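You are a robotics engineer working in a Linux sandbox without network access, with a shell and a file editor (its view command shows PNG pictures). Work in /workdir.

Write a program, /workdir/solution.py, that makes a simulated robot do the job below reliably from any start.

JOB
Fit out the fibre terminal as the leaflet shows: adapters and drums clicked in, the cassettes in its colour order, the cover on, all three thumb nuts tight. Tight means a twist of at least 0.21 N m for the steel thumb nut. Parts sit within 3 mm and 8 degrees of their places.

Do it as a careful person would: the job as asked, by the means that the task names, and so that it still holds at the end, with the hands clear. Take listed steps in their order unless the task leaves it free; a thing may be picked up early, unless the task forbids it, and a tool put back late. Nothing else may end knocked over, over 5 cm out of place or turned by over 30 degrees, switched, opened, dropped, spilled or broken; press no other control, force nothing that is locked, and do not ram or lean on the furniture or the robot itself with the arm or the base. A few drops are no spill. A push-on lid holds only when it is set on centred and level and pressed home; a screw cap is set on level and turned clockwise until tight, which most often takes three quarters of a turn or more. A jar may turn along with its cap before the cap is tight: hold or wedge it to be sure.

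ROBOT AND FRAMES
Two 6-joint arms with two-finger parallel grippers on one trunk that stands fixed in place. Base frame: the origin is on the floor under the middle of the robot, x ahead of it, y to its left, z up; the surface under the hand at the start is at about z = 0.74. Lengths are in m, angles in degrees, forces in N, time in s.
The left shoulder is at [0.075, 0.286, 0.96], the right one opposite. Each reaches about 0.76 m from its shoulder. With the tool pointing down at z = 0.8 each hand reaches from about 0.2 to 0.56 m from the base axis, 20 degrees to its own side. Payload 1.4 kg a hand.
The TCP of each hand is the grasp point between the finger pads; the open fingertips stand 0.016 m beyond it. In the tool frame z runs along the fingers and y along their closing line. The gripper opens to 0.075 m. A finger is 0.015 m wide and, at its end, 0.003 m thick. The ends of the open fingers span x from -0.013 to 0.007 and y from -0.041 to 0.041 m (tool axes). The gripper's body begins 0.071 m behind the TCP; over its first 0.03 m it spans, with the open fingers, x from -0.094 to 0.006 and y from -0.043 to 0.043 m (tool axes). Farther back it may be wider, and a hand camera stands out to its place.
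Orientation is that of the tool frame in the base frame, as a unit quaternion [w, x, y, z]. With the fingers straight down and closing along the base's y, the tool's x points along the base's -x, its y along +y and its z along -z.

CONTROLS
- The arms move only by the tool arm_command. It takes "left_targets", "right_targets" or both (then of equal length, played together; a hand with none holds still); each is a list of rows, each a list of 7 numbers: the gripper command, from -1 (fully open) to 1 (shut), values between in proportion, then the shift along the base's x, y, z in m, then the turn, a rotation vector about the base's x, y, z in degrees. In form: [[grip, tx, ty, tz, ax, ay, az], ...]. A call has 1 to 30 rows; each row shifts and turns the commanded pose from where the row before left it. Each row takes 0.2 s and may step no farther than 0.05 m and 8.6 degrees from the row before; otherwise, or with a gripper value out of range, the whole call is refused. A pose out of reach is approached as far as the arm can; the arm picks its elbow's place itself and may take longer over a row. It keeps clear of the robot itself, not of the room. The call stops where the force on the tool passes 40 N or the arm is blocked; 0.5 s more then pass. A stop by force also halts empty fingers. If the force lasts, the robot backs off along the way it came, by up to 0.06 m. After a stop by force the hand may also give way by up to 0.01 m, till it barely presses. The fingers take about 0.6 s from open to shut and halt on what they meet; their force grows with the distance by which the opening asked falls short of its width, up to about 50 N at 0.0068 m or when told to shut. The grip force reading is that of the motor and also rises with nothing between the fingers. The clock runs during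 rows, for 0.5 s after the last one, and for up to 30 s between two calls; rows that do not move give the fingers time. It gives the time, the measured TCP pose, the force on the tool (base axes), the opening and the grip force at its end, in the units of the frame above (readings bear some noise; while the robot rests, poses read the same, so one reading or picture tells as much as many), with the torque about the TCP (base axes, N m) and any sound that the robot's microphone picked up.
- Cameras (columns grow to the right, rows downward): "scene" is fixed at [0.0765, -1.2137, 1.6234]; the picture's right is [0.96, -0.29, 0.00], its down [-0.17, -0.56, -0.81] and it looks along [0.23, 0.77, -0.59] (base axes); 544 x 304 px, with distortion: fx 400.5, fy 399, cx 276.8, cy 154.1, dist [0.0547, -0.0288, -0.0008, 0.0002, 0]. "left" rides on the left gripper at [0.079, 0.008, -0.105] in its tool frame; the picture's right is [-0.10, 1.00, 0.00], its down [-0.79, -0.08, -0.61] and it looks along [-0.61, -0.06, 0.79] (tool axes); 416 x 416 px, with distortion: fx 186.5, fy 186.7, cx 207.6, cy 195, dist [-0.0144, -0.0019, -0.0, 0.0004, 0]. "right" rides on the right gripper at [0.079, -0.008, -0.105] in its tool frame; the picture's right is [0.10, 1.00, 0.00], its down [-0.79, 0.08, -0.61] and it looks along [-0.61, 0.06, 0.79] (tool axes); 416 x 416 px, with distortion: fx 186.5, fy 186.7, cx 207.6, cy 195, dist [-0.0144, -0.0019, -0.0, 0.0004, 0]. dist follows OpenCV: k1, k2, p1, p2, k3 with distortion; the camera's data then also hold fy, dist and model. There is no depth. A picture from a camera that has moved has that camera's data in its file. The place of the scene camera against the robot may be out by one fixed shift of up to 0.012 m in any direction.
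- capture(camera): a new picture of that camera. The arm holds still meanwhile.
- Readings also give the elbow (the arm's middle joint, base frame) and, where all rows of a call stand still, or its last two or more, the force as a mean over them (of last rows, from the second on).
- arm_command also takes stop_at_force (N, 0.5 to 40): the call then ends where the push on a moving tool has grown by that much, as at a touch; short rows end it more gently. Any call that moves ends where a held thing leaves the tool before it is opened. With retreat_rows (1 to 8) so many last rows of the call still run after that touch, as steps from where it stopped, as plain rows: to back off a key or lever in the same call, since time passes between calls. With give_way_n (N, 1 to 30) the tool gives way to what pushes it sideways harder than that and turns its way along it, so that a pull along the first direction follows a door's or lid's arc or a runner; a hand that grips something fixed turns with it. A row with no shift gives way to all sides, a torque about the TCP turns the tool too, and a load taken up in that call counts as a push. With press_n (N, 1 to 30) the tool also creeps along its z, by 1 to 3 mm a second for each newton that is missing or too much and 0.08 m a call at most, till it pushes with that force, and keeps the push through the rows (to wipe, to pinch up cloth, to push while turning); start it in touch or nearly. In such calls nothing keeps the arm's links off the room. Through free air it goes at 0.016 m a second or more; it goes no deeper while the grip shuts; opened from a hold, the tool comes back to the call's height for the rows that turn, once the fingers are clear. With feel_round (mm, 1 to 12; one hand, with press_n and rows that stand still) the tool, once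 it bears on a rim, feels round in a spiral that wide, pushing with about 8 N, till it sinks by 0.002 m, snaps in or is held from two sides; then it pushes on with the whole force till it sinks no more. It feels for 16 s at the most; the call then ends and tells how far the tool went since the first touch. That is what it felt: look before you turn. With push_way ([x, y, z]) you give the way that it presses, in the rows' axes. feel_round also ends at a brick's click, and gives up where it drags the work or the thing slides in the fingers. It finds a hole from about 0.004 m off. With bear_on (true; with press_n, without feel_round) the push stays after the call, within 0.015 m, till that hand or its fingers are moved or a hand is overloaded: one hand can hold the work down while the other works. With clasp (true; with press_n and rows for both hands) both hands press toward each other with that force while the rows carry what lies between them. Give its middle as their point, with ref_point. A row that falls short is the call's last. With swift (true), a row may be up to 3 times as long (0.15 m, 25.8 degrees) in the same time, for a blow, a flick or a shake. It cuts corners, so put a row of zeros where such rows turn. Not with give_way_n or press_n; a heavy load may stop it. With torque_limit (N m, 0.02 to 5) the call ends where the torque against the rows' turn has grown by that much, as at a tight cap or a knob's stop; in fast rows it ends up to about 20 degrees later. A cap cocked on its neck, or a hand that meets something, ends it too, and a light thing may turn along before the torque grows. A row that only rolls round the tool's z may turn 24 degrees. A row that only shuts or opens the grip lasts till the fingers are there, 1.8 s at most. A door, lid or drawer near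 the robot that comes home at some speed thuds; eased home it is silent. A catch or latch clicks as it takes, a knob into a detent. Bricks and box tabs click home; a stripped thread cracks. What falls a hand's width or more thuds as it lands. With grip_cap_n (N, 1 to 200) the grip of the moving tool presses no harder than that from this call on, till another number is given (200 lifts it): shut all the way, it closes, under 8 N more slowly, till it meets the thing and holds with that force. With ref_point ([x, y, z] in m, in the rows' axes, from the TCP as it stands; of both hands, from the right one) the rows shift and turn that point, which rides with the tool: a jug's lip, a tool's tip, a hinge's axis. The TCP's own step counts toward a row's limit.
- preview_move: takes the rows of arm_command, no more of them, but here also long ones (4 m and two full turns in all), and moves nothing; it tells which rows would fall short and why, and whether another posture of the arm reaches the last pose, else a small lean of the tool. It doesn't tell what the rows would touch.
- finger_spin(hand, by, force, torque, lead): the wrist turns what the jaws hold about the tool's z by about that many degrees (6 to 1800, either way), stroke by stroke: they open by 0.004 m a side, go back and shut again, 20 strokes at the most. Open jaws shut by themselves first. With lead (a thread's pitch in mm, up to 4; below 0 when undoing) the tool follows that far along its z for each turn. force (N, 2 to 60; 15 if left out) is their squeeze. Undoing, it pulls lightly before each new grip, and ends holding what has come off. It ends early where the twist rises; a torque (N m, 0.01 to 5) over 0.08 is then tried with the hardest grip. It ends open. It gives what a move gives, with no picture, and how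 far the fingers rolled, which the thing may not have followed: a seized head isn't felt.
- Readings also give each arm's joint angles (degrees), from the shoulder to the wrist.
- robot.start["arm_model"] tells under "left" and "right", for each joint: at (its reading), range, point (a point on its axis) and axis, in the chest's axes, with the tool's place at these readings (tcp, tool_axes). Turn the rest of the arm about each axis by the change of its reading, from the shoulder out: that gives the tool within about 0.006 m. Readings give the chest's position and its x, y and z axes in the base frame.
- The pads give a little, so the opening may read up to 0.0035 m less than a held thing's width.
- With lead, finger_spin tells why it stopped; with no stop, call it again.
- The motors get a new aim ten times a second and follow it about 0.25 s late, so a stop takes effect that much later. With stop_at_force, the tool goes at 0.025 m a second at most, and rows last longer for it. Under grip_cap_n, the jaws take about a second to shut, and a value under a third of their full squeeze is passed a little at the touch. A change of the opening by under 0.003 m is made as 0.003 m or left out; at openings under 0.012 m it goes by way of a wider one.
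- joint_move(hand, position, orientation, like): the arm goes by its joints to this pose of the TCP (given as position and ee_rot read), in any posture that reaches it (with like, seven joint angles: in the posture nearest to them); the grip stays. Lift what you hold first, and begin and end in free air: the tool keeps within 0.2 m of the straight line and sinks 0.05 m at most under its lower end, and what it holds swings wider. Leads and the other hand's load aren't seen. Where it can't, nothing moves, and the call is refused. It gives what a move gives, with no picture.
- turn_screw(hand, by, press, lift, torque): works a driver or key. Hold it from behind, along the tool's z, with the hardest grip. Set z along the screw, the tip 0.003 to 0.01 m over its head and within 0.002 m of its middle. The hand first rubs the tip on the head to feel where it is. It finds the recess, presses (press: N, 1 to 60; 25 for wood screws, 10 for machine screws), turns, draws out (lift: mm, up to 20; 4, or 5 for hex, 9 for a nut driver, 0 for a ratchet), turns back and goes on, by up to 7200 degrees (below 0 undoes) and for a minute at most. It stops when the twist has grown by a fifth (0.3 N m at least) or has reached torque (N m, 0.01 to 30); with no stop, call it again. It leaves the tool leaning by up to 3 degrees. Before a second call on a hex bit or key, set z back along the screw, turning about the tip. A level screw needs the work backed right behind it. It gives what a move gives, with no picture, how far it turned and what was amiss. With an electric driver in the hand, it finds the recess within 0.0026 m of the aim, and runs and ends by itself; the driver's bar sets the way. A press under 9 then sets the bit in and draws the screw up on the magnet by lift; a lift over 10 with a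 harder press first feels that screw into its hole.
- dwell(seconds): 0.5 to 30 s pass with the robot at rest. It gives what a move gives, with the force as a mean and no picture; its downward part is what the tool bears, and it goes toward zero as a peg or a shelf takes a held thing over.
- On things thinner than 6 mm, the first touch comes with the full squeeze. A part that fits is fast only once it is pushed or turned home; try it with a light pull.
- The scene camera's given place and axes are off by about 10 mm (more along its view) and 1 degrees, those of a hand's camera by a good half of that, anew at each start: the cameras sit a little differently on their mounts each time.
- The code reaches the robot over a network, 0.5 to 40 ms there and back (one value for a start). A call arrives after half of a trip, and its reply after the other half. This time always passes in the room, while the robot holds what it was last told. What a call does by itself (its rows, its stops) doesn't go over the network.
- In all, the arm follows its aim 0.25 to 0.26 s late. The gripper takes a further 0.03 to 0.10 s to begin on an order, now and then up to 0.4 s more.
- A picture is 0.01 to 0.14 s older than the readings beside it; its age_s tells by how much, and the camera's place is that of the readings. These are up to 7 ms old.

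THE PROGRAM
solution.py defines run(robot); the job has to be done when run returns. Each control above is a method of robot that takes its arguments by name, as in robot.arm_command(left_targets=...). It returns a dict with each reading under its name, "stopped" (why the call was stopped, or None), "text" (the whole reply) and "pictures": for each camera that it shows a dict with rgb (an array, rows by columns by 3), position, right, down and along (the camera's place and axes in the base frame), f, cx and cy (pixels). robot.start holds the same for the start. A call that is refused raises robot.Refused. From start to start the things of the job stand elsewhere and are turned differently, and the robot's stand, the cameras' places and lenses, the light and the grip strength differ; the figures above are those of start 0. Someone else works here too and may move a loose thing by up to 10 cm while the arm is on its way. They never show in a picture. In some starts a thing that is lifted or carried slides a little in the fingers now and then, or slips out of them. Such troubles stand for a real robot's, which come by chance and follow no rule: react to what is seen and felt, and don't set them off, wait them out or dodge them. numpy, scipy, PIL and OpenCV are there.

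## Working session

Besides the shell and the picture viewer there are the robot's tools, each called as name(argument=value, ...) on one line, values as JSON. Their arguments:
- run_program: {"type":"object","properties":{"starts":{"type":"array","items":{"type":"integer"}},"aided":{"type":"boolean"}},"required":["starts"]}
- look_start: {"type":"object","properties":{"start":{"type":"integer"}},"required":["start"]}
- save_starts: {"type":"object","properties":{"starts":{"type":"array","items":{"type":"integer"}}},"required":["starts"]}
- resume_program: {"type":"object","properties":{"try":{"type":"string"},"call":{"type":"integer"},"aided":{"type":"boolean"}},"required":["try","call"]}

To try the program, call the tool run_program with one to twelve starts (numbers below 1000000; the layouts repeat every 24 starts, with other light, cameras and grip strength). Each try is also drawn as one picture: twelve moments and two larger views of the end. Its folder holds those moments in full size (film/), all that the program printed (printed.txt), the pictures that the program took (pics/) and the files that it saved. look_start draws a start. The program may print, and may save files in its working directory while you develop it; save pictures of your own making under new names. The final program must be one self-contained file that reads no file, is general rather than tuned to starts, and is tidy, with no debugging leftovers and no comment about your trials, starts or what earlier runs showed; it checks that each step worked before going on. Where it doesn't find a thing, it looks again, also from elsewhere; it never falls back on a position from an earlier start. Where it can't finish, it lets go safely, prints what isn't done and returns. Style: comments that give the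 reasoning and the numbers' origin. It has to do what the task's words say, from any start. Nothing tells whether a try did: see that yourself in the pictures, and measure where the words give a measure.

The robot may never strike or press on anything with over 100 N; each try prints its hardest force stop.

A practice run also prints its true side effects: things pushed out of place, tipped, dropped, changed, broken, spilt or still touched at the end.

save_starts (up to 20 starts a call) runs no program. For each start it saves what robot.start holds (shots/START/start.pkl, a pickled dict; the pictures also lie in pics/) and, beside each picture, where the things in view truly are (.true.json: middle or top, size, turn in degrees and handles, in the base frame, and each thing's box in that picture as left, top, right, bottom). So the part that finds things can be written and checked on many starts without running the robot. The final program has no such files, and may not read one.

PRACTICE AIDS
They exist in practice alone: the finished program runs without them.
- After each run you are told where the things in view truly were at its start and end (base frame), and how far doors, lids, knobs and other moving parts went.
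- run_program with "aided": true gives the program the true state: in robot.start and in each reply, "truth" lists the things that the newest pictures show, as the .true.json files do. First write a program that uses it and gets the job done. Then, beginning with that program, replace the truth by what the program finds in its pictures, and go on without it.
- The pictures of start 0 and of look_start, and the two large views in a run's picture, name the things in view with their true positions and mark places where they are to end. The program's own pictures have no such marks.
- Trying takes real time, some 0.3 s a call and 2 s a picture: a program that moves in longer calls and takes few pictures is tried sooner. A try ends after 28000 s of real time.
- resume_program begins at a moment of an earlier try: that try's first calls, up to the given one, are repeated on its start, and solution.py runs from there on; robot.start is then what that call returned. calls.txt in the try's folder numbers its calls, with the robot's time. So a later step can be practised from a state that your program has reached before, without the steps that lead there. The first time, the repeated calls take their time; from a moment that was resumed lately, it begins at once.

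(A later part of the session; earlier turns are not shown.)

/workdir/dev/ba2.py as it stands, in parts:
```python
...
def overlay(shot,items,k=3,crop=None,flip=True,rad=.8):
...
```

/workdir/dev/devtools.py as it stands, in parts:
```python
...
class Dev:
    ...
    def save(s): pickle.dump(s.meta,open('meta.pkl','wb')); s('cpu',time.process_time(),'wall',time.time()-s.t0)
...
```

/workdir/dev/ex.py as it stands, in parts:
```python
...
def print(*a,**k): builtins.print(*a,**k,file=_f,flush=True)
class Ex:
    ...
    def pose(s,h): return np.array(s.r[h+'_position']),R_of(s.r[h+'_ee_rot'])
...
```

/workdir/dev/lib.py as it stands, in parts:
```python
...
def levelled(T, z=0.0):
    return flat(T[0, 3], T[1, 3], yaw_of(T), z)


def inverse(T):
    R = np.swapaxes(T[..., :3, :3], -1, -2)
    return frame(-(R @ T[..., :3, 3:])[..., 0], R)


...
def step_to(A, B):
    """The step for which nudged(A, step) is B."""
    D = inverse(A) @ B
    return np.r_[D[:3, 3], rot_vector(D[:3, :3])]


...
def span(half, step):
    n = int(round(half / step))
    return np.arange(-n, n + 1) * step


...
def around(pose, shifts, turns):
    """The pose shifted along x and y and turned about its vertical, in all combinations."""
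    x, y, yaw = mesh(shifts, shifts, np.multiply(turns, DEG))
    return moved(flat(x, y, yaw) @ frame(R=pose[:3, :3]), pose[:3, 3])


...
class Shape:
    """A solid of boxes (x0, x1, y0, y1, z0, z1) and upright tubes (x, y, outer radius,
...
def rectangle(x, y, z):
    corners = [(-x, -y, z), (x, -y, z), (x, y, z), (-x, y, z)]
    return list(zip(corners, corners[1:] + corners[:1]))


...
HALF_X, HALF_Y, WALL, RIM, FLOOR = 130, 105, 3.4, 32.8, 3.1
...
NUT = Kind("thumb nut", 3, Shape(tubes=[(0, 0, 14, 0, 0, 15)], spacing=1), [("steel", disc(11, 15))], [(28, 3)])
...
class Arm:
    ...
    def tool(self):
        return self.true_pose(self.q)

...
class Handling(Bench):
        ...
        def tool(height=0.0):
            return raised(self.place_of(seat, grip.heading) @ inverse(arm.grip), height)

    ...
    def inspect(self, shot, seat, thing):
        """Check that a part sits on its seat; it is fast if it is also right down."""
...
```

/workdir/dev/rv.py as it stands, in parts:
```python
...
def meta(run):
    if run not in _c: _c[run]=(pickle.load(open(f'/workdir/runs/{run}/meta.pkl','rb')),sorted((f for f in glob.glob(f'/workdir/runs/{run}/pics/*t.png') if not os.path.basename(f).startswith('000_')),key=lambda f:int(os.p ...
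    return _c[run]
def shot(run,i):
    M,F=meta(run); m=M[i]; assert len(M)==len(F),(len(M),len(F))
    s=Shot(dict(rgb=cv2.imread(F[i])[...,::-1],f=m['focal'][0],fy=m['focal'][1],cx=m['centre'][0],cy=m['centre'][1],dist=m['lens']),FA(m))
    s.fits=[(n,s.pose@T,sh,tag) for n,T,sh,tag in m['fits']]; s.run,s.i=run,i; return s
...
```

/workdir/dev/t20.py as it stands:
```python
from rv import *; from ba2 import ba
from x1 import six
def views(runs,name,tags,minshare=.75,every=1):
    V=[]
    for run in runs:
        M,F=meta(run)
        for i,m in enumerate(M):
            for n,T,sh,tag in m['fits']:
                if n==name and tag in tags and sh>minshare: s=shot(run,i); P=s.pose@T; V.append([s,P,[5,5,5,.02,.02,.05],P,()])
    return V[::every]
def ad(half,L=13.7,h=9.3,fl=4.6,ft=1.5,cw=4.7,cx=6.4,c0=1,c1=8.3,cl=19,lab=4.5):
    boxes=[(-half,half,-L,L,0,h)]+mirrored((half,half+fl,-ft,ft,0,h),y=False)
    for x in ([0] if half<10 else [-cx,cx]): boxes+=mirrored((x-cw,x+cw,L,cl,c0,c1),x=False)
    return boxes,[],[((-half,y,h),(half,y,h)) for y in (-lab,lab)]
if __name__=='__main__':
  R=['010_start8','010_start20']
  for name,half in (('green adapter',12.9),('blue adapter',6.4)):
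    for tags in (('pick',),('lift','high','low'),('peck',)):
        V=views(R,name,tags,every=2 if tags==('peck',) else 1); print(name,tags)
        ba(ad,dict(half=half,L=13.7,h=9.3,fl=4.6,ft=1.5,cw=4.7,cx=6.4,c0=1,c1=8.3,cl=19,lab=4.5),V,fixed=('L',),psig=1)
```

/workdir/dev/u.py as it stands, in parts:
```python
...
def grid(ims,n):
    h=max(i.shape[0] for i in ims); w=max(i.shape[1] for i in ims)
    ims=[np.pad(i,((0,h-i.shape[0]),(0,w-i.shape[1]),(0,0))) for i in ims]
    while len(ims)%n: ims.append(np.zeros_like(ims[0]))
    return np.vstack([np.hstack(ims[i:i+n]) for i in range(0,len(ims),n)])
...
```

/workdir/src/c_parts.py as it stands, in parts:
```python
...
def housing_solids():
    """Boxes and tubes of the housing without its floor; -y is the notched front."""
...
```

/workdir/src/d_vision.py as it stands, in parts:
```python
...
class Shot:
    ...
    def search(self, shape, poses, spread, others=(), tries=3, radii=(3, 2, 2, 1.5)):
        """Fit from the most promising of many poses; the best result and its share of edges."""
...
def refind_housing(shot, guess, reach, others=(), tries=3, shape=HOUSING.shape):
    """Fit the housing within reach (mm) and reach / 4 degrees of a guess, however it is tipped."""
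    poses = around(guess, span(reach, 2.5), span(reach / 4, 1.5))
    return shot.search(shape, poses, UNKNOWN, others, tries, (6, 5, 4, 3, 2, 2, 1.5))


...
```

```bash
cd /workdir; cat dev/x3.py; cat dev/devtools.py; cat dev/rv.py; cat solution.py; ls dev runs
```

```text
from lib import *; import lib,traceback,os
N=int(os.getcwd().split('start')[-1].split('/')[0]) if 'start' in os.getcwd() else 0
A=[120,124,128,135,137,130]; SPIN=[124,130,139]; cnt=[N]
def tl(t): return t['things'] if isinstance(t,dict) else t or []
def extra(): return [l[:200] for l in DEV.last['text'].splitlines() if not l.startswith(('left','right','chest','time','stops so'))]
def nut(job,seat,grip,axis,headings,turn):
    arm,hold=grip.arm,grip.hold; thing=arm.thing; cnt[0]+=1; cap=(8,14,22)[cnt[0]%3]
    def st(tag):
        P=inverse(axis)@arm.tool@inverse(hold.pose)
        DEV(tag,'at',P[:3,3],round(yaw_of(P)/DEG,1),'lag',round(wrapped(yaw_of(P)-yaw_of(inverse(axis)@arm.goal@inverse(hold.pose)))/DEG,1),'w',arm.wrench[[0,1,2,5]],'m',arm.moment[2],arm.opening,extra())
    def tr(): DEV('truth',[{k:v for k,v in t.items() if k not in('box','size')} for t in tl(DEV.truth) if 'nut' in t['name'] and np.hypot(*(np.array(t['centre'][:2])*1e3-axis[:2,3]))<30])
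    def height():
        shot=arm.look(); H=job.sight_housing(shot,5)
        if H is not None:
            job.set_housing(H); S=job.place_of(seat,0); P,s=shot.search(NUT.shape,raised(S,span(5,1)[:,None]+4),SEATED); DEV.fit(shot,NUT.name,P,s,'nut'); DEV('height',DEV.six(step_to(S,P)),s)
        tr()
    DEV('NUT',seat.name,'cap',cap,'tilt',hold.tilt); st('start')
    if N in SPIN and hold.tilt==0:
        arm.line(arm.goal,3)
        for i in range(4):
            r=arm.robot.finger_spin(hand=arm.name,by=720,force=15,torque=.3,**({'lead':1} if N!=130 else {})); arm.read(r); st('spin'); height()
            if any(w in r['text'] for w in ('tight','twist','rose')) and i: break
        arm.aim,arm.goal,arm.in_step=arm.q,arm.tool,False
    else:
        pose=raised(inverse(axis@flat(0,0,grip.heading))@arm.tool,-1); hs=headings[headings<=grip.heading+1e-6]; arm.jaws(SHUT,grip_cap_n=cap); tight=0; total=0
        for stroke in range(16):
            for c in np.array_split(hs,max(1,len(hs)//6)):
                turn(c,pose,3 if stroke<2 else 1); st(f's{stroke}'); total+=len(c)*7.5
                tight+=arm.wrench[5]<-170
                if tight>1: break
            turn(c[-1:],pose); arm.jaws(hold.width+12); DEV('total',total)
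            if stroke%2==0 or tight>1: height()
            pose=raised(hold.pose,2); hs=headings
            if tight>1: break
            turn(headings[::-1],pose); arm.jaws(SHUT); st('regrip')
        back=headings[headings>=c[-1]][::-1]; back=back[:max(1,len(back)-3)]; turn(back,pose); arm.jaws(SHUT,grip_cap_n=200); st('hard')
        for tw in [200,300,300,400,400,400]+[550,700,900,1200]*(N%2):
            h=yaw_of(inverse(axis)@arm.tool@inverse(hold.pose)); turn([h],pose,8,tw); st(f'twist{tw}')
        h=yaw_of(inverse(axis)@arm.tool@inverse(hold.pose)); turn([h],pose); st('eased')
    job.let_go(arm,12); tr(); job.inspect(arm.look(),seat,thing); seat.fast=True
def run(robot):
    robot=DEV.watch(robot); DEV.nut=nut
    if N in SPIN: old=lib.fitting_holds; lib.fitting_holds=lambda k: [h for h in old(k) if k is not NUT or h.tilt==0]*(2 if k is NUT else 1)
    job=Job(robot); job.steps=job.steps[-2:] if N in A else job.steps[2:7]
    adv=job.advance
    def advance(s):
        if DEV.clock>520: raise KeyboardInterrupt
        adv(s)
    job.advance=advance; lib.print=lambda *a: None
    try: job.work()
    except KeyboardInterrupt: pass
    except Exception: DEV(traceback.format_exc()); print('crash')
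    DEV.save(); print([s.name for s in sum(job.open_steps(),[])])
import os, pickle, time, numpy as np, builtins
np.set_printoptions(precision=1,suppress=True,linewidth=190)
class Dev:
    def __init__(s): s.f=open('log.txt','w') if '/runs/' in os.getcwd() or os.path.exists('.link') else None; s.meta=[]; s.t0=time.time(); s.robot=None; s.truth=None; s.clock=0
    def __call__(s,*a):
        builtins.print(f'[{s.clock:.0f}s p{len(s.meta)-1}]',*[round(float(x),2) if isinstance(x,(float,np.floating)) else x for x in a],file=s.f,flush=True)
    def shot(s,shot):
        shot.index=len(s.meta); s.meta.append(dict(arm=shot.arm.name,q=shot.q,opening=shot.opening,focal=shot.focal,centre=shot.centre,lens=shot.lens,mount=shot.arm.mount,offsets=shot.arm.offsets,fits=[],time=s.clock))
    def fit(s,shot,name,pose,share,tag=''):
        if hasattr(shot,'index') and s.meta: s.meta[shot.index]['fits'].append((name,np.linalg.inv(shot.pose)@pose,share,tag)); s.meta[shot.index].update(mount=shot.arm.mount,offsets=shot.arm.offsets)
    def six(s,v): return np.r_[v[:3],np.degrees(v[3:])]
    def xyw(s,T): return np.array([T[0,3],T[1,3],np.degrees(np.arctan2(T[1,0],T[0,0])),T[2,3],np.degrees(np.arccos(min(1,T[2,2])))]).round().astype(int)
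    def stock(s,kind,score,pose,sure): s('stock',kind.name,score,sure,s.xyw(pose))
    def rest(s,kind,rated): pass
    def watch(s,robot):
        class W:
            start=robot.start; Refused=robot.Refused
            def __getattr__(w,k):
                def f(**kw):
                    r=getattr(robot,k)(**kw); s.clock=r.get('time',s.clock); s.truth=r.get('truth',s.truth); s.last=r; return r
                return f
        s.truth=robot.start.get('truth'); return W()
    def save(s): pickle.dump(s.meta,open('meta.pkl','wb')); s('cpu',time.process_time(),'wall',time.time()-s.t0)
DEV=Dev()
"""run viewer: python rv.py 010_start8 18 19 ... [k=3] [crop=420] [raw=1]"""
from lib import *; from u import *; from ba2 import overlay
import sys,glob
KINDS={k.name:k for k in [HOUSING,STRIP,Kind('closed',1,CLOSED)]+KINDS}
class FA:
    def __init__(s,m): s.name=m['arm']; s.shoulder=SHOULDERS[s.name]; s.q=m['q']; s.opening=m['opening']; s.mount=m['mount']; s.offsets=m['offsets']
    def true_pose(s,q): return forward(s.shoulder,q+s.offsets)[0]
_c={}
def meta(run):
    if run not in _c: _c[run]=(pickle.load(open(f'/workdir/runs/{run}/meta.pkl','rb')),sorted((f for f in glob.glob(f'/workdir/runs/{run}/pics/*t.png') if not os.path.basename(f).startswith('000_')),key=lambda f:int(os.path.basename(f).split('_')[0])))
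    return _c[run]
def shot(run,i):
    M,F=meta(run); m=M[i]; assert len(M)==len(F),(len(M),len(F))
    s=Shot(dict(rgb=cv2.imread(F[i])[...,::-1],f=m['focal'][0],fy=m['focal'][1],cx=m['centre'][0],cy=m['centre'][1],dist=m['lens']),FA(m))
    s.fits=[(n,s.pose@T,sh,tag) for n,T,sh,tag in m['fits']]; s.run,s.i=run,i; return s
def view(s,k=3,crop=420,raw=0,only=None):
    fits=[f for f in s.fits if f[0] in KINDS and (only is None or only in f[0])]; fits.sort(key=lambda f:f[0] in('housing','closed'))
    im=overlay(s,[(KINDS[n].shape,T) for n,T,*_ in fits],k,crop if crop<416*k else None,rad=0 if raw else .7)
    cv2.putText(im,f'{s.i} '+' '.join(f'{f[3]}:{f[2]:.2f}' for f in fits[:3]),(3,14),0,.45,(255,255,0),1,cv2.LINE_AA); return im
if __name__=='__main__':
    o=dict(a.split('=') for a in sys.argv if '=' in a); o={k:int(v) for k,v in o.items()}; n=o.pop('n',4); ims=[]
    for a in sys.argv[1:]:
        if '_' in a: run=a
        elif '=' not in a: ims.append(view(shot(run,int(a)),**o))
    save('a',grid(ims,n))
import sys; sys.path.insert(0,'/workdir/dev')
from x3 import run
dev:
__pycache__
ba.py
ba2.py
cal.pkl
cm.py
col.pkl
devtools.py
ex.py
geo.py
h0.pkl
h1.pkl
h2_0.pkl
h2_1.pkl
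k2.py
kin.py
lab.pkl
lib.py
mock.py
mounts.pkl
o1.txt
o2.txt
rv.py
stock_1.pkl
stock_96.pkl
sv.py
sv007.pkl
t1.py
t10.py
t11.py
t12.py
t13.py
t14.py
t15.py
t16.py
t17.py
t18.py
t19.py
t2.py
t20.py
t21.py
t22.py
t23.py
t24.py
t25.py
t26.py
t27.py
t28.py
t29.py
t29b.py
t3.py
t30.py
t31.py
t32.py
t33.py
t34.py
t35.py
t36.py
t4.py
t5.py
t6.py
t7.py
t8.py
t9.py
u.py
x1.py
x2.py
x3.py
zoom.py

runs:
002_start1
003_start0
004_start0
004_start24
006_start0
007_start1
007_start12
007_start13
007_start14
007_start17
007_start18
007_start2
007_start22
007_start23
007_start3
007_start7
007_start9
008_start0
008_start24
008_start48
009_start0
009_start24
010_start20
010_start8
011_start100
011_start101
011_start104
011_start110
011_start111
011_start112
011_start114
011_start115
011_start116
011_start118
011_start96
011_start99
012_start120
012_start139
```

```bash
cd /workdir; cat dev/ba2.py dev/u.py; cat dev/t27.py | head -60; cat runs/012_start120/log.txt | tail -40
```

```text
"""parametric bundle adjustment on lib shapes: views = [shot,pose,sigma,anchor,others]"""
from lib import *
def ba(build,par,views,radii=(3,2,2,1.5,1.5),fixed=(),psig=2.,spacing=1.):
    keys=[k for k in par if k not in fixed]; par=dict(par); p0=dict(par); K=len(keys)
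    for R in radii:
        M=Shape(*build(**par),spacing=spacing); Ms=[Shape(*build(**{**par,k:par[k]+.002}),spacing=spacing) for k in keys]; data=[]
        for s,T,sig,anchor,others in views:
            P,D,E=s.visible(M,T,others); eye=inverse(T@np.eye(4))@s.pose[:,3]
            d,w,Jm=s.measure(T,P,D,E,R); Jp=[]
            for m in Ms:
                Q,DD,EE=m.edges(eye[:3]); dd=((Q[None]-P[:,None])**2).sum(-1)+(1-abs(D@DD.T)); j=dd.argmin(1)
                Jp.append(((Q[j]-P)*Jm[:,:3]).sum(1)/.002*(dd.min(1)<1e-3))
            data.append((Jm,np.array(Jp).T,d,w))
        N=K+6*len(views); x=np.zeros(N)
        for it in range(5):
            H=np.zeros((N,N)); b=np.zeros(N); rs=[]
            for j,(Jm,Jp,d,w0) in enumerate(data):
                idx=np.r_[0:K,K+6*j:K+6*j+6]; A=np.c_[Jp,Jm]; r=d-A@x[idx]; w=w0/(1+(r/(R*.25 if it else R*.6))**2)**1.5
                H[np.ix_(idx,idx)]+=A.T@(A*w[:,None]); b[idx]+=A.T@(w*d); rs.append(np.mean((abs(r)<.8)&(w0>0)))
                Pm=np.diag(1/np.array(views[j][2])**2); H[np.ix_(idx[K:],idx[K:])]+=Pm; b[idx[K:]]+=Pm@step_to(views[j][1],views[j][3])
            H[:K,:K]+=np.eye(K)/psig**2; b[:K]+=np.array([p0[k]-par[k] for k in keys])/psig**2
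            x=np.linalg.solve(H,b)
        for k,dx in zip(keys,x): par[k]+=float(dx)
        for j,v in enumerate(views): v[1]=nudged(v[1],x[K+6*j:K+6*j+6])
    sd=np.sqrt(np.diag(np.linalg.inv(H))[:K])
    print(' '.join(f'{k}={par[k]:.2f}({s:.2f})' for k,s in zip(keys,sd))); print('inl',np.round(np.percentile(rs,[0,25,50,75,100]),2),len(rs))
    return par
def overlay(shot,items,k=3,crop=None,flip=True,rad=.8):
    im=cv2.resize(shot.rgb,None,fx=k,fy=k,interpolation=cv2.INTER_CUBIC); allp=[]
    for shape,T in items:
        P=shot.visible(shape,T)[0]
        if not len(P): continue
        U=(shot.pixels(apply(T,P))+.5)*k-.5; allp.append(U)
        for u in U*(rad>0)-9*(rad==0): cv2.circle(im,(int(u[0]*16),int(u[1]*16)),int(rad*12),(255,0,0),-1,cv2.LINE_AA,4)
    if crop:
        c=np.clip(allp[0].mean(0) if allp else np.array([208.,208])*k,crop/2,416*k-crop/2).astype(int)-crop//2; im=im[c[1]:c[1]+crop,c[0]:c[0]+crop]
    return im[::-1,::-1].copy() if flip else im
import pickle, numpy as np, cv2, json, glob, os
def load(s): return pickle.load(open(f'/workdir/shots/{s}/start.pkl','rb'))
def up(im,k=3,interp=cv2.INTER_CUBIC): return cv2.resize(im,None,fx=k,fy=k,interpolation=interp)
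def save(n,im): cv2.imwrite(f'/workdir/v/{n}.png',np.ascontiguousarray(im[...,::-1]) if im.ndim==3 else im)
def grid(ims,n):
    h=max(i.shape[0] for i in ims); w=max(i.shape[1] for i in ims)
    ims=[np.pad(i,((0,h-i.shape[0]),(0,w-i.shape[1]),(0,0))) for i in ims]
    while len(ims)%n: ims.append(np.zeros_like(ims[0]))
    return np.vstack([np.hstack(ims[i:i+n]) for i in range(0,len(ims),n)])
def rect(shot,T,o,ex,ey,w,h,k):
    """plane picture: o = mm point at top-left, ex/ey unit dirs, w,h mm, k px/mm"""
    from geo import app
    X,Y=np.meshgrid(np.arange(int(w*k))/k,np.arange(int(h*k))/k)
    P=(np.array(o)+X[...,None]*np.array(ex)+Y[...,None]*np.array(ey))/1e3
    uv=shot.px(app(T,P)); im=shot.at(uv,shot.rgb).astype(float)
    im[(uv<0).any(-1)|(uv>415).any(-1)]=np.nan
    return im
def ruled(im,x0,y0,k,sy=-1,step=10):
    im=np.nan_to_num(im).clip(0,255).astype('u1').copy(); h,w=im.shape[:2]
    for x in range(-200,200,step):
        u=int(round((x-x0)*k))
        if 0<=u<w:
            cv2.putText(im,str(x),(u-8,10),0,.35,(200,0,0))
            for y in range(-200,200,step):
                v=int(round((y-y0)*k*sy))
                if 0<=v<h: cv2.circle(im,(u,v),1,(255,0,0),-1); cv2.putText(im,str(y),(0,v+3),0,.35,(0,0,200))
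    return im
from t20 import *
R=[f'011_start{s}' for s in (96,99,100,101,104,110,111,112,114,115,118)]+['010_start8','010_start20']
def cas(t=3,f=2,hr=8,hi=3.5,hz=9,rx=30,ro=12,ri=11,rz=5,pr=3.3,h=9):
    b=[(-50,50,-28,28,0,f)]+mirrored((-50,50,28-t,28,f,h),x=False)+mirrored((50-t,50,t-28,28-t,f,h),y=False)
    return b,[(0,0,hr,hi,f,hz)]+[(x,0,ro,ri,f,rz) for x in (-rx,rx)],[]
def spl(lx=30,ly=11,h=12): return [(-40,40,-25,25,0,h)],[],rectangle(lx,ly,h)
def cap(r=11,c=23,rc=11.2,h=30): return [],[(0,0,r,0,0,c),(0,0,rc,0,c,h)],[]
def drum(r=15,f=20,ro=16.7,ri=12,h=22,b=20): return [],[(0,0,r,0,0,f),(0,0,ro,ri,f,h)],[]
def gro(w=10.8,g=2,L=14.5,h=22,t=7.5): return [(-w,w,-g,g,0,h)]+mirrored((-L,L,g,t,0,h),x=False),[],[]
def cov(hx=35,hy=7,top=33,lx=30,ly=8,lc=85,ht=57,foot=0):
    lab=np.array(rectangle(lx,ly,top)); return [(-hx,hx,-hy,hy,top,ht)],[],rectangle(130,105,top)+rectangle(130,105,foot)+[*lab+[0,lc,0],*lab-[0,lc,0]]
import inspect
D=lambda f:{k:p.default for k,p in inspect.signature(f).parameters.items()}
for names,f,fixed,ms in ((['blue cassette','orange cassette'],cas,('pr','h'),.6),(['splitter'],spl,('h',),.5),(['capsule'],cap,('h','r'),.55),(['drum'],drum,('h','b'),.6),(['grommet'],gro,('h',),.7),(['cover'],cov,('ht',),.38)):
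    V=sum([views(R,n,('pick','near','lift','high','after'),ms) for n in names],[]); V=V[::len(V)//24+1]; print(names)
    ba(f,D(f),V,fixed=fixed,psig=1.5,spacing=3 if f is cov else 1.5 if f in(cas,spl) else 1,radii=(3,3,2,2,1.5,1.5))
    if f is cov: cv=V
save('a',grid([cv[i][0].rgb[::-1,::-1] for i in range(0,len(cv),max(1,len(cv)//4))][:4],4))
[356s p103] TROUBLE the thumb nut is not where it was
[359s p104] stock thumb nut 0.89 0.66 [ 469 -322    0    0    0]
[359s p104] PLAN fit right cover nut right 8 0.02 2.44
[362s p105] refind thumb nut [ 1.3 -1.   0.   0.   0.   0. ] 0.61
[364s p106] refind thumb nut [1.3 0.2 0.  0.  0.  0. ] 0.27
[364s p106] TROUBLE the thumb nut is not where it was
[367s p107] stock thumb nut 0.89 0.72 [ 475 -326    0    0    0]
[367s p107] PLAN fit right cover nut right 8 0.03 2.44
[370s p108] refind thumb nut [-5.2  5.5  0.   0.   0.   0. ] 0.66
[371s p109] refind thumb nut [ 2.3 -0.8  0.   0.   0.   0. ] 0.33
[371s p109] TROUBLE the thumb nut is not where it was
[374s p110] stock thumb nut 0.89 0.72 [ 471 -324    0    0    0]
[374s p110] PLAN fit right cover nut right 8 0.03 2.44
[377s p111] refind thumb nut [-0.4  1.9  0.   0.   0.   0. ] 0.68
[379s p112] refind thumb nut [1.2 2.3 0.  0.  0.  0. ] 0.15
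[379s p112] TROUBLE the thumb nut is not where it was
[381s p113] stock thumb nut 0.89 0.68 [ 474 -326    0    0    0]
[381s p113] PLAN fit right cover nut right 8 0.03 2.44
[384s p114] refind thumb nut [-4.4  5.5  0.   0.   0.   0. ] 0.69
[386s p115] refind thumb nut [ 0.1 -0.8  0.   0.   0.   0. ] 0.27
[386s p115] TROUBLE the thumb nut is not where it was
[389s p116] stock thumb nut 0.89 0.78 [ 474 -326    0    0    0]
[389s p116] PLAN fit right cover nut right 8 0.03 2.44
[392s p117] refind thumb nut [-4.   2.6  0.   0.   0.   0. ] 0.69
[393s p118] refind thumb nut [-0.3  1.4  0.   0.   0.   0. ] 0.44
[399s p118] took thumb nut error -0.07 26.5 [-0.6  0.   0.4  0.   0.2  0. ]
[400s p119] grip 26.5 [-1.2  0.  -0.  -0.   2.   0. ] 0.58 free [ 11.3   0.3 -10.8  -0.1   1.   -0. ] 0.68
[402s p120] grip 26.5 [ 2.9  0.1 -0.  -0.  -0.6 -0. ] 0.64 free [14.9  0.2 -8.9 -0.1 -7.9 -0. ] 0.72
[402s p120] housing [ 4.   1.8 -0.5 -0.7  0.6  0.5] 0.51
[402s p120] TROUBLE the housing is not where it was
[405s p121] grip 26.5 [-2.9  0.  -0.  -0.   0.8  0. ] 0.58 free [ 14.5   0.4 -14.1  -0.1  -2.9   0. ] 0.73
[409s p122] refind thumb nut [-15.2  -1.4   0.    0.    0.    0. ] 0.62
[412s p123] housing [ 4.2  3.3  0.8  1.   0.8 -0.1] 0.54
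[418s p124] housing [ 4.   2.5  5.8  0.9 -2.  -0.2] 0.54
[425s p125] housing [-0.2  0.2  2.7 -1.5  0.8  0.2] 0.66
[425s p125] PLAN fit right cover nut right 8 0.03 2.44
[428s p126] refind thumb nut [-0.3  2.7  0.   0.   0.   0. ] 0.69
[430s p127] refind thumb nut [0.8 2.6 0.  0.  0.  0. ] 0.33
[430s p127] TROUBLE the thumb nut is not where it was
[433s p127] cpu 97.72 wall 1085.16
```

```bash
cd /workdir; ./build; cd dev; export OMP_NUM_THREADS=1 OPENBLAS_NUM_THREADS=1; python rv.py 012_start120 105 106 119 120 k=5 crop=440 raw=1 n=4; cp ../v/a.png ../v/b.png;  python rv.py 012_start120 105 106 119 120 k=5 crop=440 n=4; python -c "
import cv2,numpy as np
cv2.imwrite('../v/a.png',np.vstack([cv2.imread('../v/b.png'),cv2.imread('../v/a.png')]))"; cat t20.py
```

```text
from rv import *; from ba2 import ba
from x1 import six
def views(runs,name,tags,minshare=.75,every=1):
    V=[]
    for run in runs:
        M,F=meta(run)
        for i,m in enumerate(M):
            for n,T,sh,tag in m['fits']:
                if n==name and tag in tags and sh>minshare: s=shot(run,i); P=s.pose@T; V.append([s,P,[5,5,5,.02,.02,.05],P,()])
    return V[::every]
def ad(half,L=13.7,h=9.3,fl=4.6,ft=1.5,cw=4.7,cx=6.4,c0=1,c1=8.3,cl=19,lab=4.5):
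    boxes=[(-half,half,-L,L,0,h)]+mirrored((half,half+fl,-ft,ft,0,h),y=False)
    for x in ([0] if half<10 else [-cx,cx]): boxes+=mirrored((x-cw,x+cw,L,cl,c0,c1),x=False)
    return boxes,[],[((-half,y,h),(half,y,h)) for y in (-lab,lab)]
if __name__=='__main__':
  R=['010_start8','010_start20']
  for name,half in (('green adapter',12.9),('blue adapter',6.4)):
    for tags in (('pick',),('lift','high','low'),('peck',)):
        V=views(R,name,tags,every=2 if tags==('peck',) else 1); print(name,tags)
        ba(ad,dict(half=half,L=13.7,h=9.3,fl=4.6,ft=1.5,cw=4.7,cx=6.4,c0=1,c1=8.3,cl=19,lab=4.5),V,fixed=('L',),psig=1)
```

View /workdir/v/a.png

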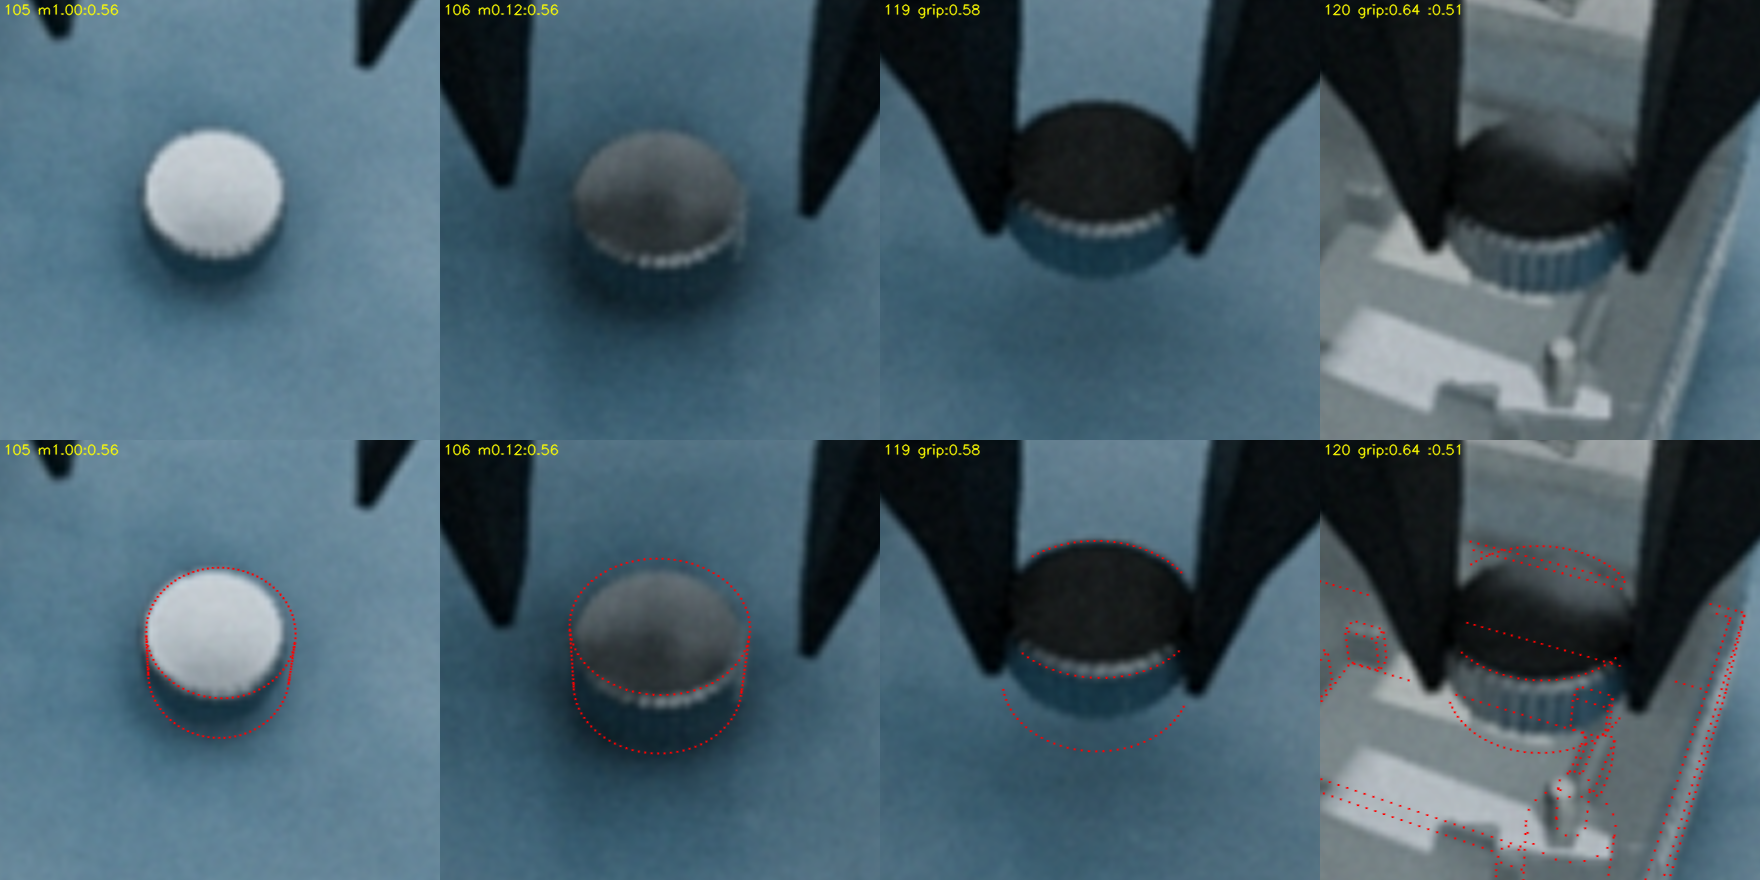

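```bash
cd /workdir/dev; export OMP_NUM_THREADS=1 OPENBLAS_NUM_THREADS=1; cat > t37.py <<'E'
from rv import *; from ba2 import ba
import inspect
D=lambda f:{k:p.default for k,p in inspect.signature(f).parameters.items()}
def nut(r=14,z0=4.5,z1=14,rt=13,h=15,rb=8): return [],[(0,0,rb,0,0,z0),(0,0,r,0,z0,z1),(0,0,rt,0,z1,h)],[]
V=[]; S=Shape(*nut(),spacing=1)
for run in ('012_start120',):
    M,F=meta(run)
    for i,m in enumerate(M):
        fs=[f for f in m['fits'] if f[0]=='thumb nut']
        if not fs or i<28: continue
        n,T,sh,tag=fs[-1]; s=shot(run,i); P=s.pose@T
        if np.linalg.norm(T[:3,3])>215: continue
        if tag=='grip': P=s.tool@inverse(NUT.holds[2].pose); sig=[3,.5,1,.004,.02,.01]
        else: sig=[5,5,1.5,.004,.004,.01]
        P,sh=s.search(S,around(P,span(4,.7),[0]),sig); V.append([s,P,sig,P,()]); print(i,tag,round(sh,2),end='; ')
V=V[::2]
par=ba(nut,D(nut),V,fixed=('h','rb','r'),psig=1.5,spacing=1,radii=(2,2,1.5,1.5))
S=Shape(*nut(**par),spacing=1)
save('a',grid([overlay(v[0],[(S,v[1])],5,300) for v in V[::max(1,len(V)//10)][:10]],5))
E
python t37.py
```

```text
35 m1.00 0.74; 36 m0.35 0.66; 37 grip 0.87; 38 grip 0.84; 39 grip 0.86; 40 m1.00 0.78; 43 m1.00 0.77; 44 m0.12 0.69; 46 m1.00 0.75; 47 m0.18 0.68; 49 m1.00 0.8; 50 m0.18 0.7; 52 m1.00 0.73; 53 m0.24 0.7; 55 m1.00 0.77; 56 m0.35 0.7; 57 grip 0.78; 58 grip 0.72; 59 grip 0.8; 60 m0.82 0.68; 61 m1.00 0.79; 62 m0.12 0.72; 64 m1.00 0.74; 65 m0.12 0.72; 67 m1.00 0.78; 68 m0.18 0.7; 70 m1.00 0.76; 71 m0.00 0.75; 73 m1.00 0.77; 74 m0.12 0.71; 76 m1.00 0.74; 77 m0.24 0.74; 79 m1.00 0.75; 80 m0.24 0.71; 82 m1.00 0.77; 83 m0.35 0.71; 84 grip 0.75; 85 grip 0.53; 86 grip 0.66; 87 grip 0.66; 88 m0.00 0.73; 93 m1.00 0.76; 94 m0.12 0.71; 96 m1.00 0.77; 97 m0.24 0.69; 99 m1.00 0.77; 100 m0.24 0.74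; 102 m1.00 0.72; 103 m0.24 0.73; 105 m1.00 0.77; 106 m0.12 0.67; 108 m1.00 0.75; 109 m0.18 0.72; 111 m1.00 0.75; 112 m0.00 0.75; 114 m1.00 0.71; 115 m0.12 0.76; 117 m1.00 0.74; 118 m0.29 0.7; 119 grip 0.86; 120 grip 0.6; 121 grip 0.88; 122 m0.94 0.79; 126 m1.00 0.75; 127 m0.18 0.71; z0=5.16(0.13) z1=13.45(0.07) rt=12.96(0.03)
inl [0.6 0.7 0.8 0.8 0.8] 33
```

View /workdir/v/a.png

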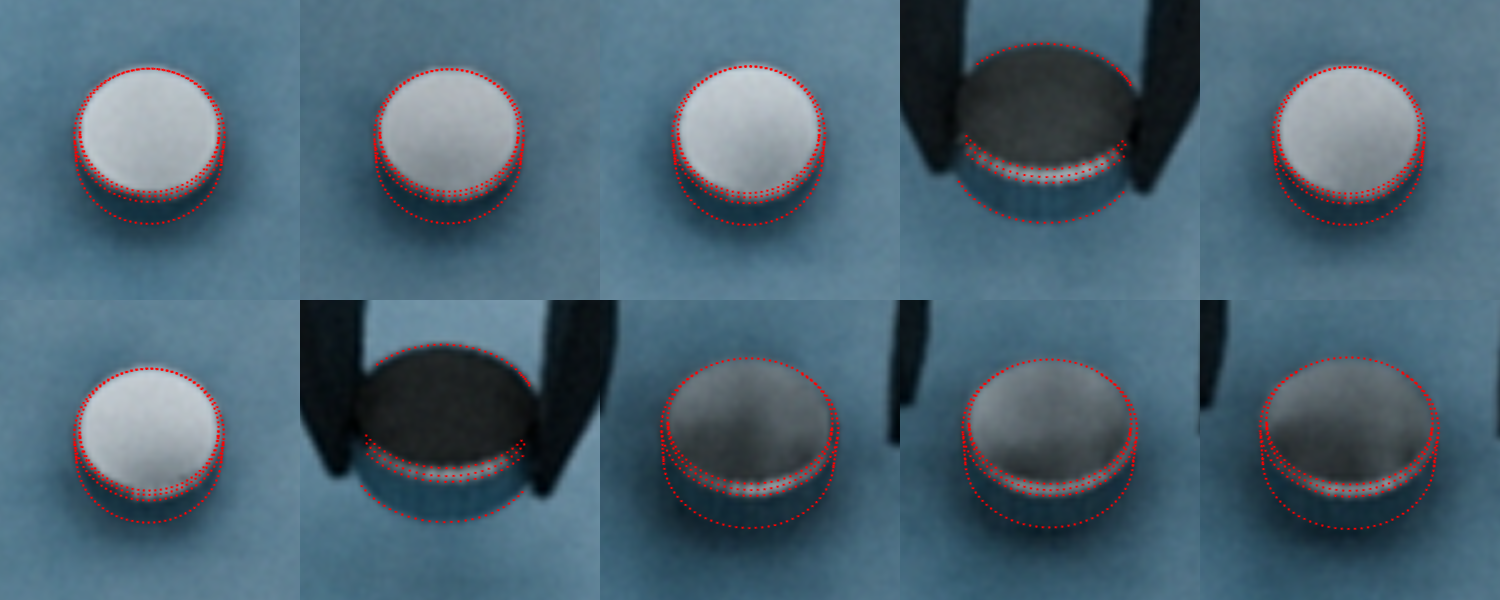

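```bash
cd /workdir/dev; export OMP_NUM_THREADS=1 OPENBLAS_NUM_THREADS=1; python - <<'E'
from rv import *
M,F=meta('012_start120')
for i,m in enumerate(M):
    fs=[(f[0],round(f[2],2),f[3]) for f in m['fits'] if f[0] in('housing','cover','closed')]
    if fs and i>25: print(i,fs)
ims=[shot('012_start120',i).rgb[::-1,::-1] for i in (34,38,41,42,123,125)]
save('a',grid([up(i,1.5) for i in ims],3))
E
```

```text
28 [('cover', 0.59, 'm0.57')]
29 [('cover', 0.61, 'm0.45')]
30 [('cover', 0.59, 'grip')]
31 [('cover', 0.63, 'grip'), ('housing', 0.75, '')]
32 [('cover', 0.62, 'grip'), ('housing', 0.73, '')]
33 [('cover', 0.66, 'grip'), ('housing', 0.68, '')]
34 [('housing', 0.64, ''), ('cover', 0.7, 'seated')]
38 [('housing', 0.54, '')]
41 [('housing', 0.55, ''), ('housing', 0.42, 'find')]
42 [('housing', 0.57, '')]
58 [('housing', 0.62, '')]
85 [('housing', 0.56, '')]
86 [('housing', 0.54, '')]
89 [('housing', 0.51, ''), ('housing', 0.43, 'find')]
90 [('housing', 0.54, ''), ('housing', 0.54, 'find')]
91 [('housing', 0.64, '')]
120 [('housing', 0.51, '')]
123 [('housing', 0.54, ''), ('housing', 0.43, 'find')]
124 [('housing', 0.54, ''), ('housing', 0.54, 'find')]
125 [('housing', 0.66, '')]
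```

View /workdir/v/a.png

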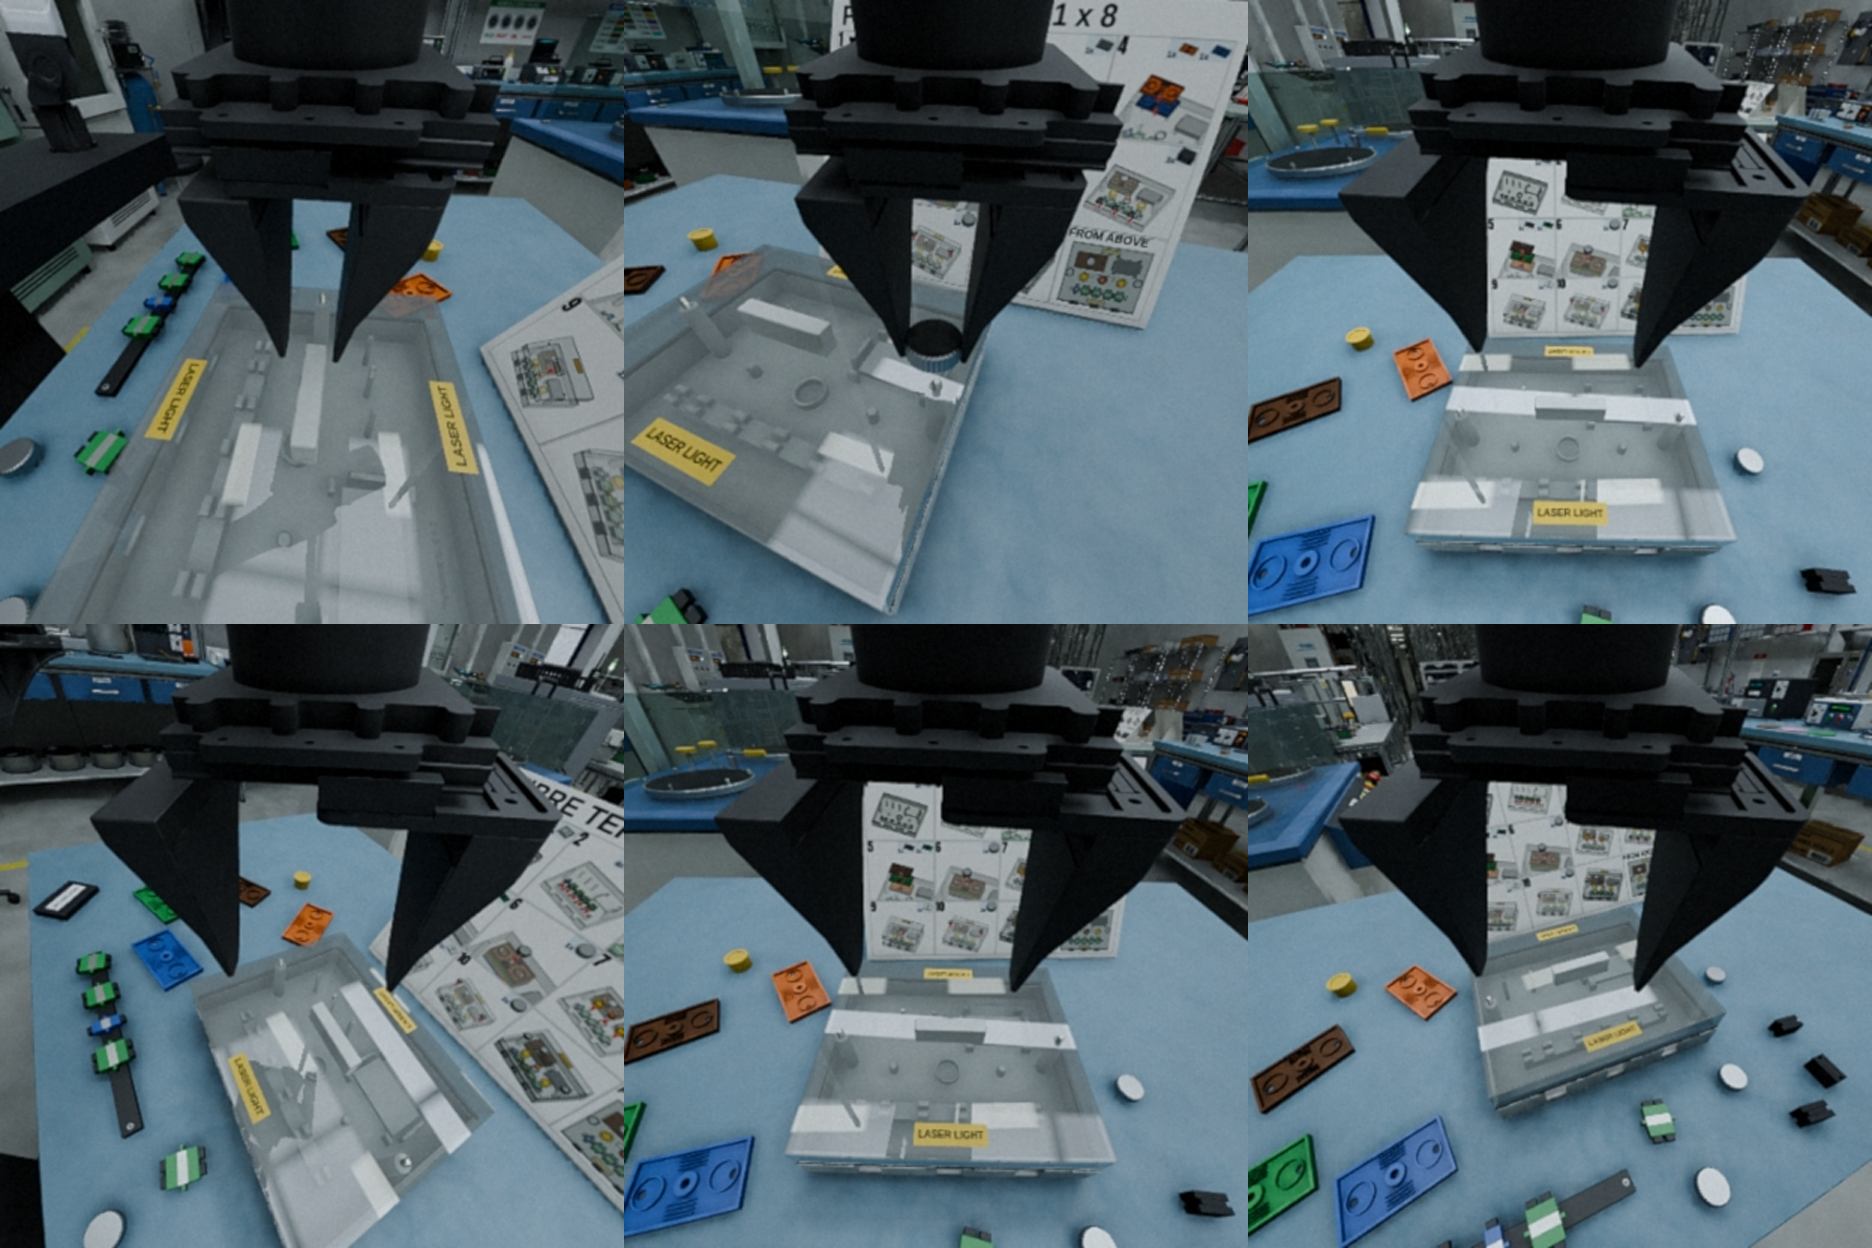

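```bash
cd /workdir/dev; export OMP_NUM_THREADS=1 OPENBLAS_NUM_THREADS=1; cat > t38.py <<'E'
from rv import *; from ba2 import ba
import inspect
D=lambda f:{k:p.default for k,p in inspect.signature(f).parameters.items()}
hb,ht=housing_solids()
def cl(top=65.8,lx=30.2,ly=7.3,l1=86,l2=-86,hx=35,hy=6.8,hz=90,X=130,Y=105):
    lab=np.array(rectangle(lx,ly,top))
    return [(-130,130,-105,105,0,FLOOR),*hb,(-hx,hx,-hy,hy,top,hz)],ht,rectangle(X,Y,top)+[*lab+[0,l1,0],*lab+[0,l2,0]]
V=[]; S=Shape(*cl(),spacing=2.5); run='012_start120'
H0=None
for i in (34,38,41,42,58,85,86,89,90,91,120,123,124,125):
    s=shot(run,i); P=[f for f in s.fits if f[0]=='housing'][0][1]
    if H0 is None: H0=levelled(P)
    P,sh=refind_housing(s,H0,10,shape=S); print(i,round(sh,2),DEV.six(step_to(H0,P))); V.append([s,P,[5,5,5,.02,.02,.02],P,()])
par=ba(cl,D(cl),V,psig=3,spacing=3.5,radii=(4,3,3,2,2,1.5))
S=Shape(*cl(**par),spacing=2.5)
for v in V: print(DEV.six(step_to(H0,v[1])))
save('a',grid([overlay(v[0],[(S,v[1])],3,900) for v in V[:2]],2))
E
python t38.py
```

```text
34 0.64 [ 0.1  0.4  1.9 -0.7  0.3  0.1]
38 0.59 [ 1.  -0.4  0.9 -0.3 -0.4  0. ]
41 0.58 [ 0.3  1.1  0.  -0.5 -0.2 -0.2]
42 0.63 [-0.1  1.4  1.6 -0.2 -0.6 -0.2]
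58 0.62 [ 0.9 -2.8  2.1 -0.5 -0.3  0.4]
85 0.6 [ 0.1 -0.5  0.5 -0.2 -0.5 -0.1]
86 0.59 [ 1.   0.2  0.4 -0.  -0.5 -0.4]
89 0.6 [-0.3  1.2  1.  -0.4  0.1 -0.1]
90 0.61 [ 0.1  0.6  2.1 -0.3 -0.6  0.1]
91 0.67 [-2.2 -0.7  1.1 -0.5  0.1 -0.2]
120 0.58 [ 0.8 -0.5  0.3 -0.2 -0.3 -0.3]
123 0.58 [ 0.5  1.4  0.4 -0.4 -0.  -0.2]
124 0.59 [ 0.2  1.2  1.6 -0.2 -0.7 -0.3]
125 0.71 [-2.5 -0.3  1.  -0.5  0.1 -0.1]
top=67.03(0.12) lx=29.93(0.14) ly=8.08(0.04) l1=87.82(0.17) l2=-87.00(0.07) hx=34.32(0.18) hy=6.64(0.06) hz=90.48(0.15) X=128.96(0.09) Y=103.83(0.07)
inl [0.6 0.6 0.6 0.7 0.7] 14
[ 0.2  0.6  2.  -0.7  0.1  0.1]
[ 1.  -0.4  0.  -0.5  0.   0.1]
[ 0.1  0.8  1.1  0.1 -0.3 -0.2]
[ 0.1  1.2  1.8 -0.1 -0.2  0.1]
[ 1.2 -2.8  1.7 -0.7  0.1  0.2]
[-0.1 -0.2 -0.1 -0.1 -0.1  0.2]
[ 0.9  0.4 -0.3 -0.  -0.1  0. ]
[-0.3  0.7  2.3  0.2 -0.1 -0.1]
[ 0.2  0.8  2.  -0.2 -0.2  0.2]
[-2.7 -1.3  1.8 -0.1  0.  -0.1]
[ 0.5 -0.2 -0.4 -0.1 -0.   0.1]
[ 0.2  1.2  1.6  0.3 -0.  -0.1]
[ 0.4  1.1  1.6 -0.2 -0.2  0.1]
[-2.9 -0.9  1.8 -0.  -0.   0. ]
```

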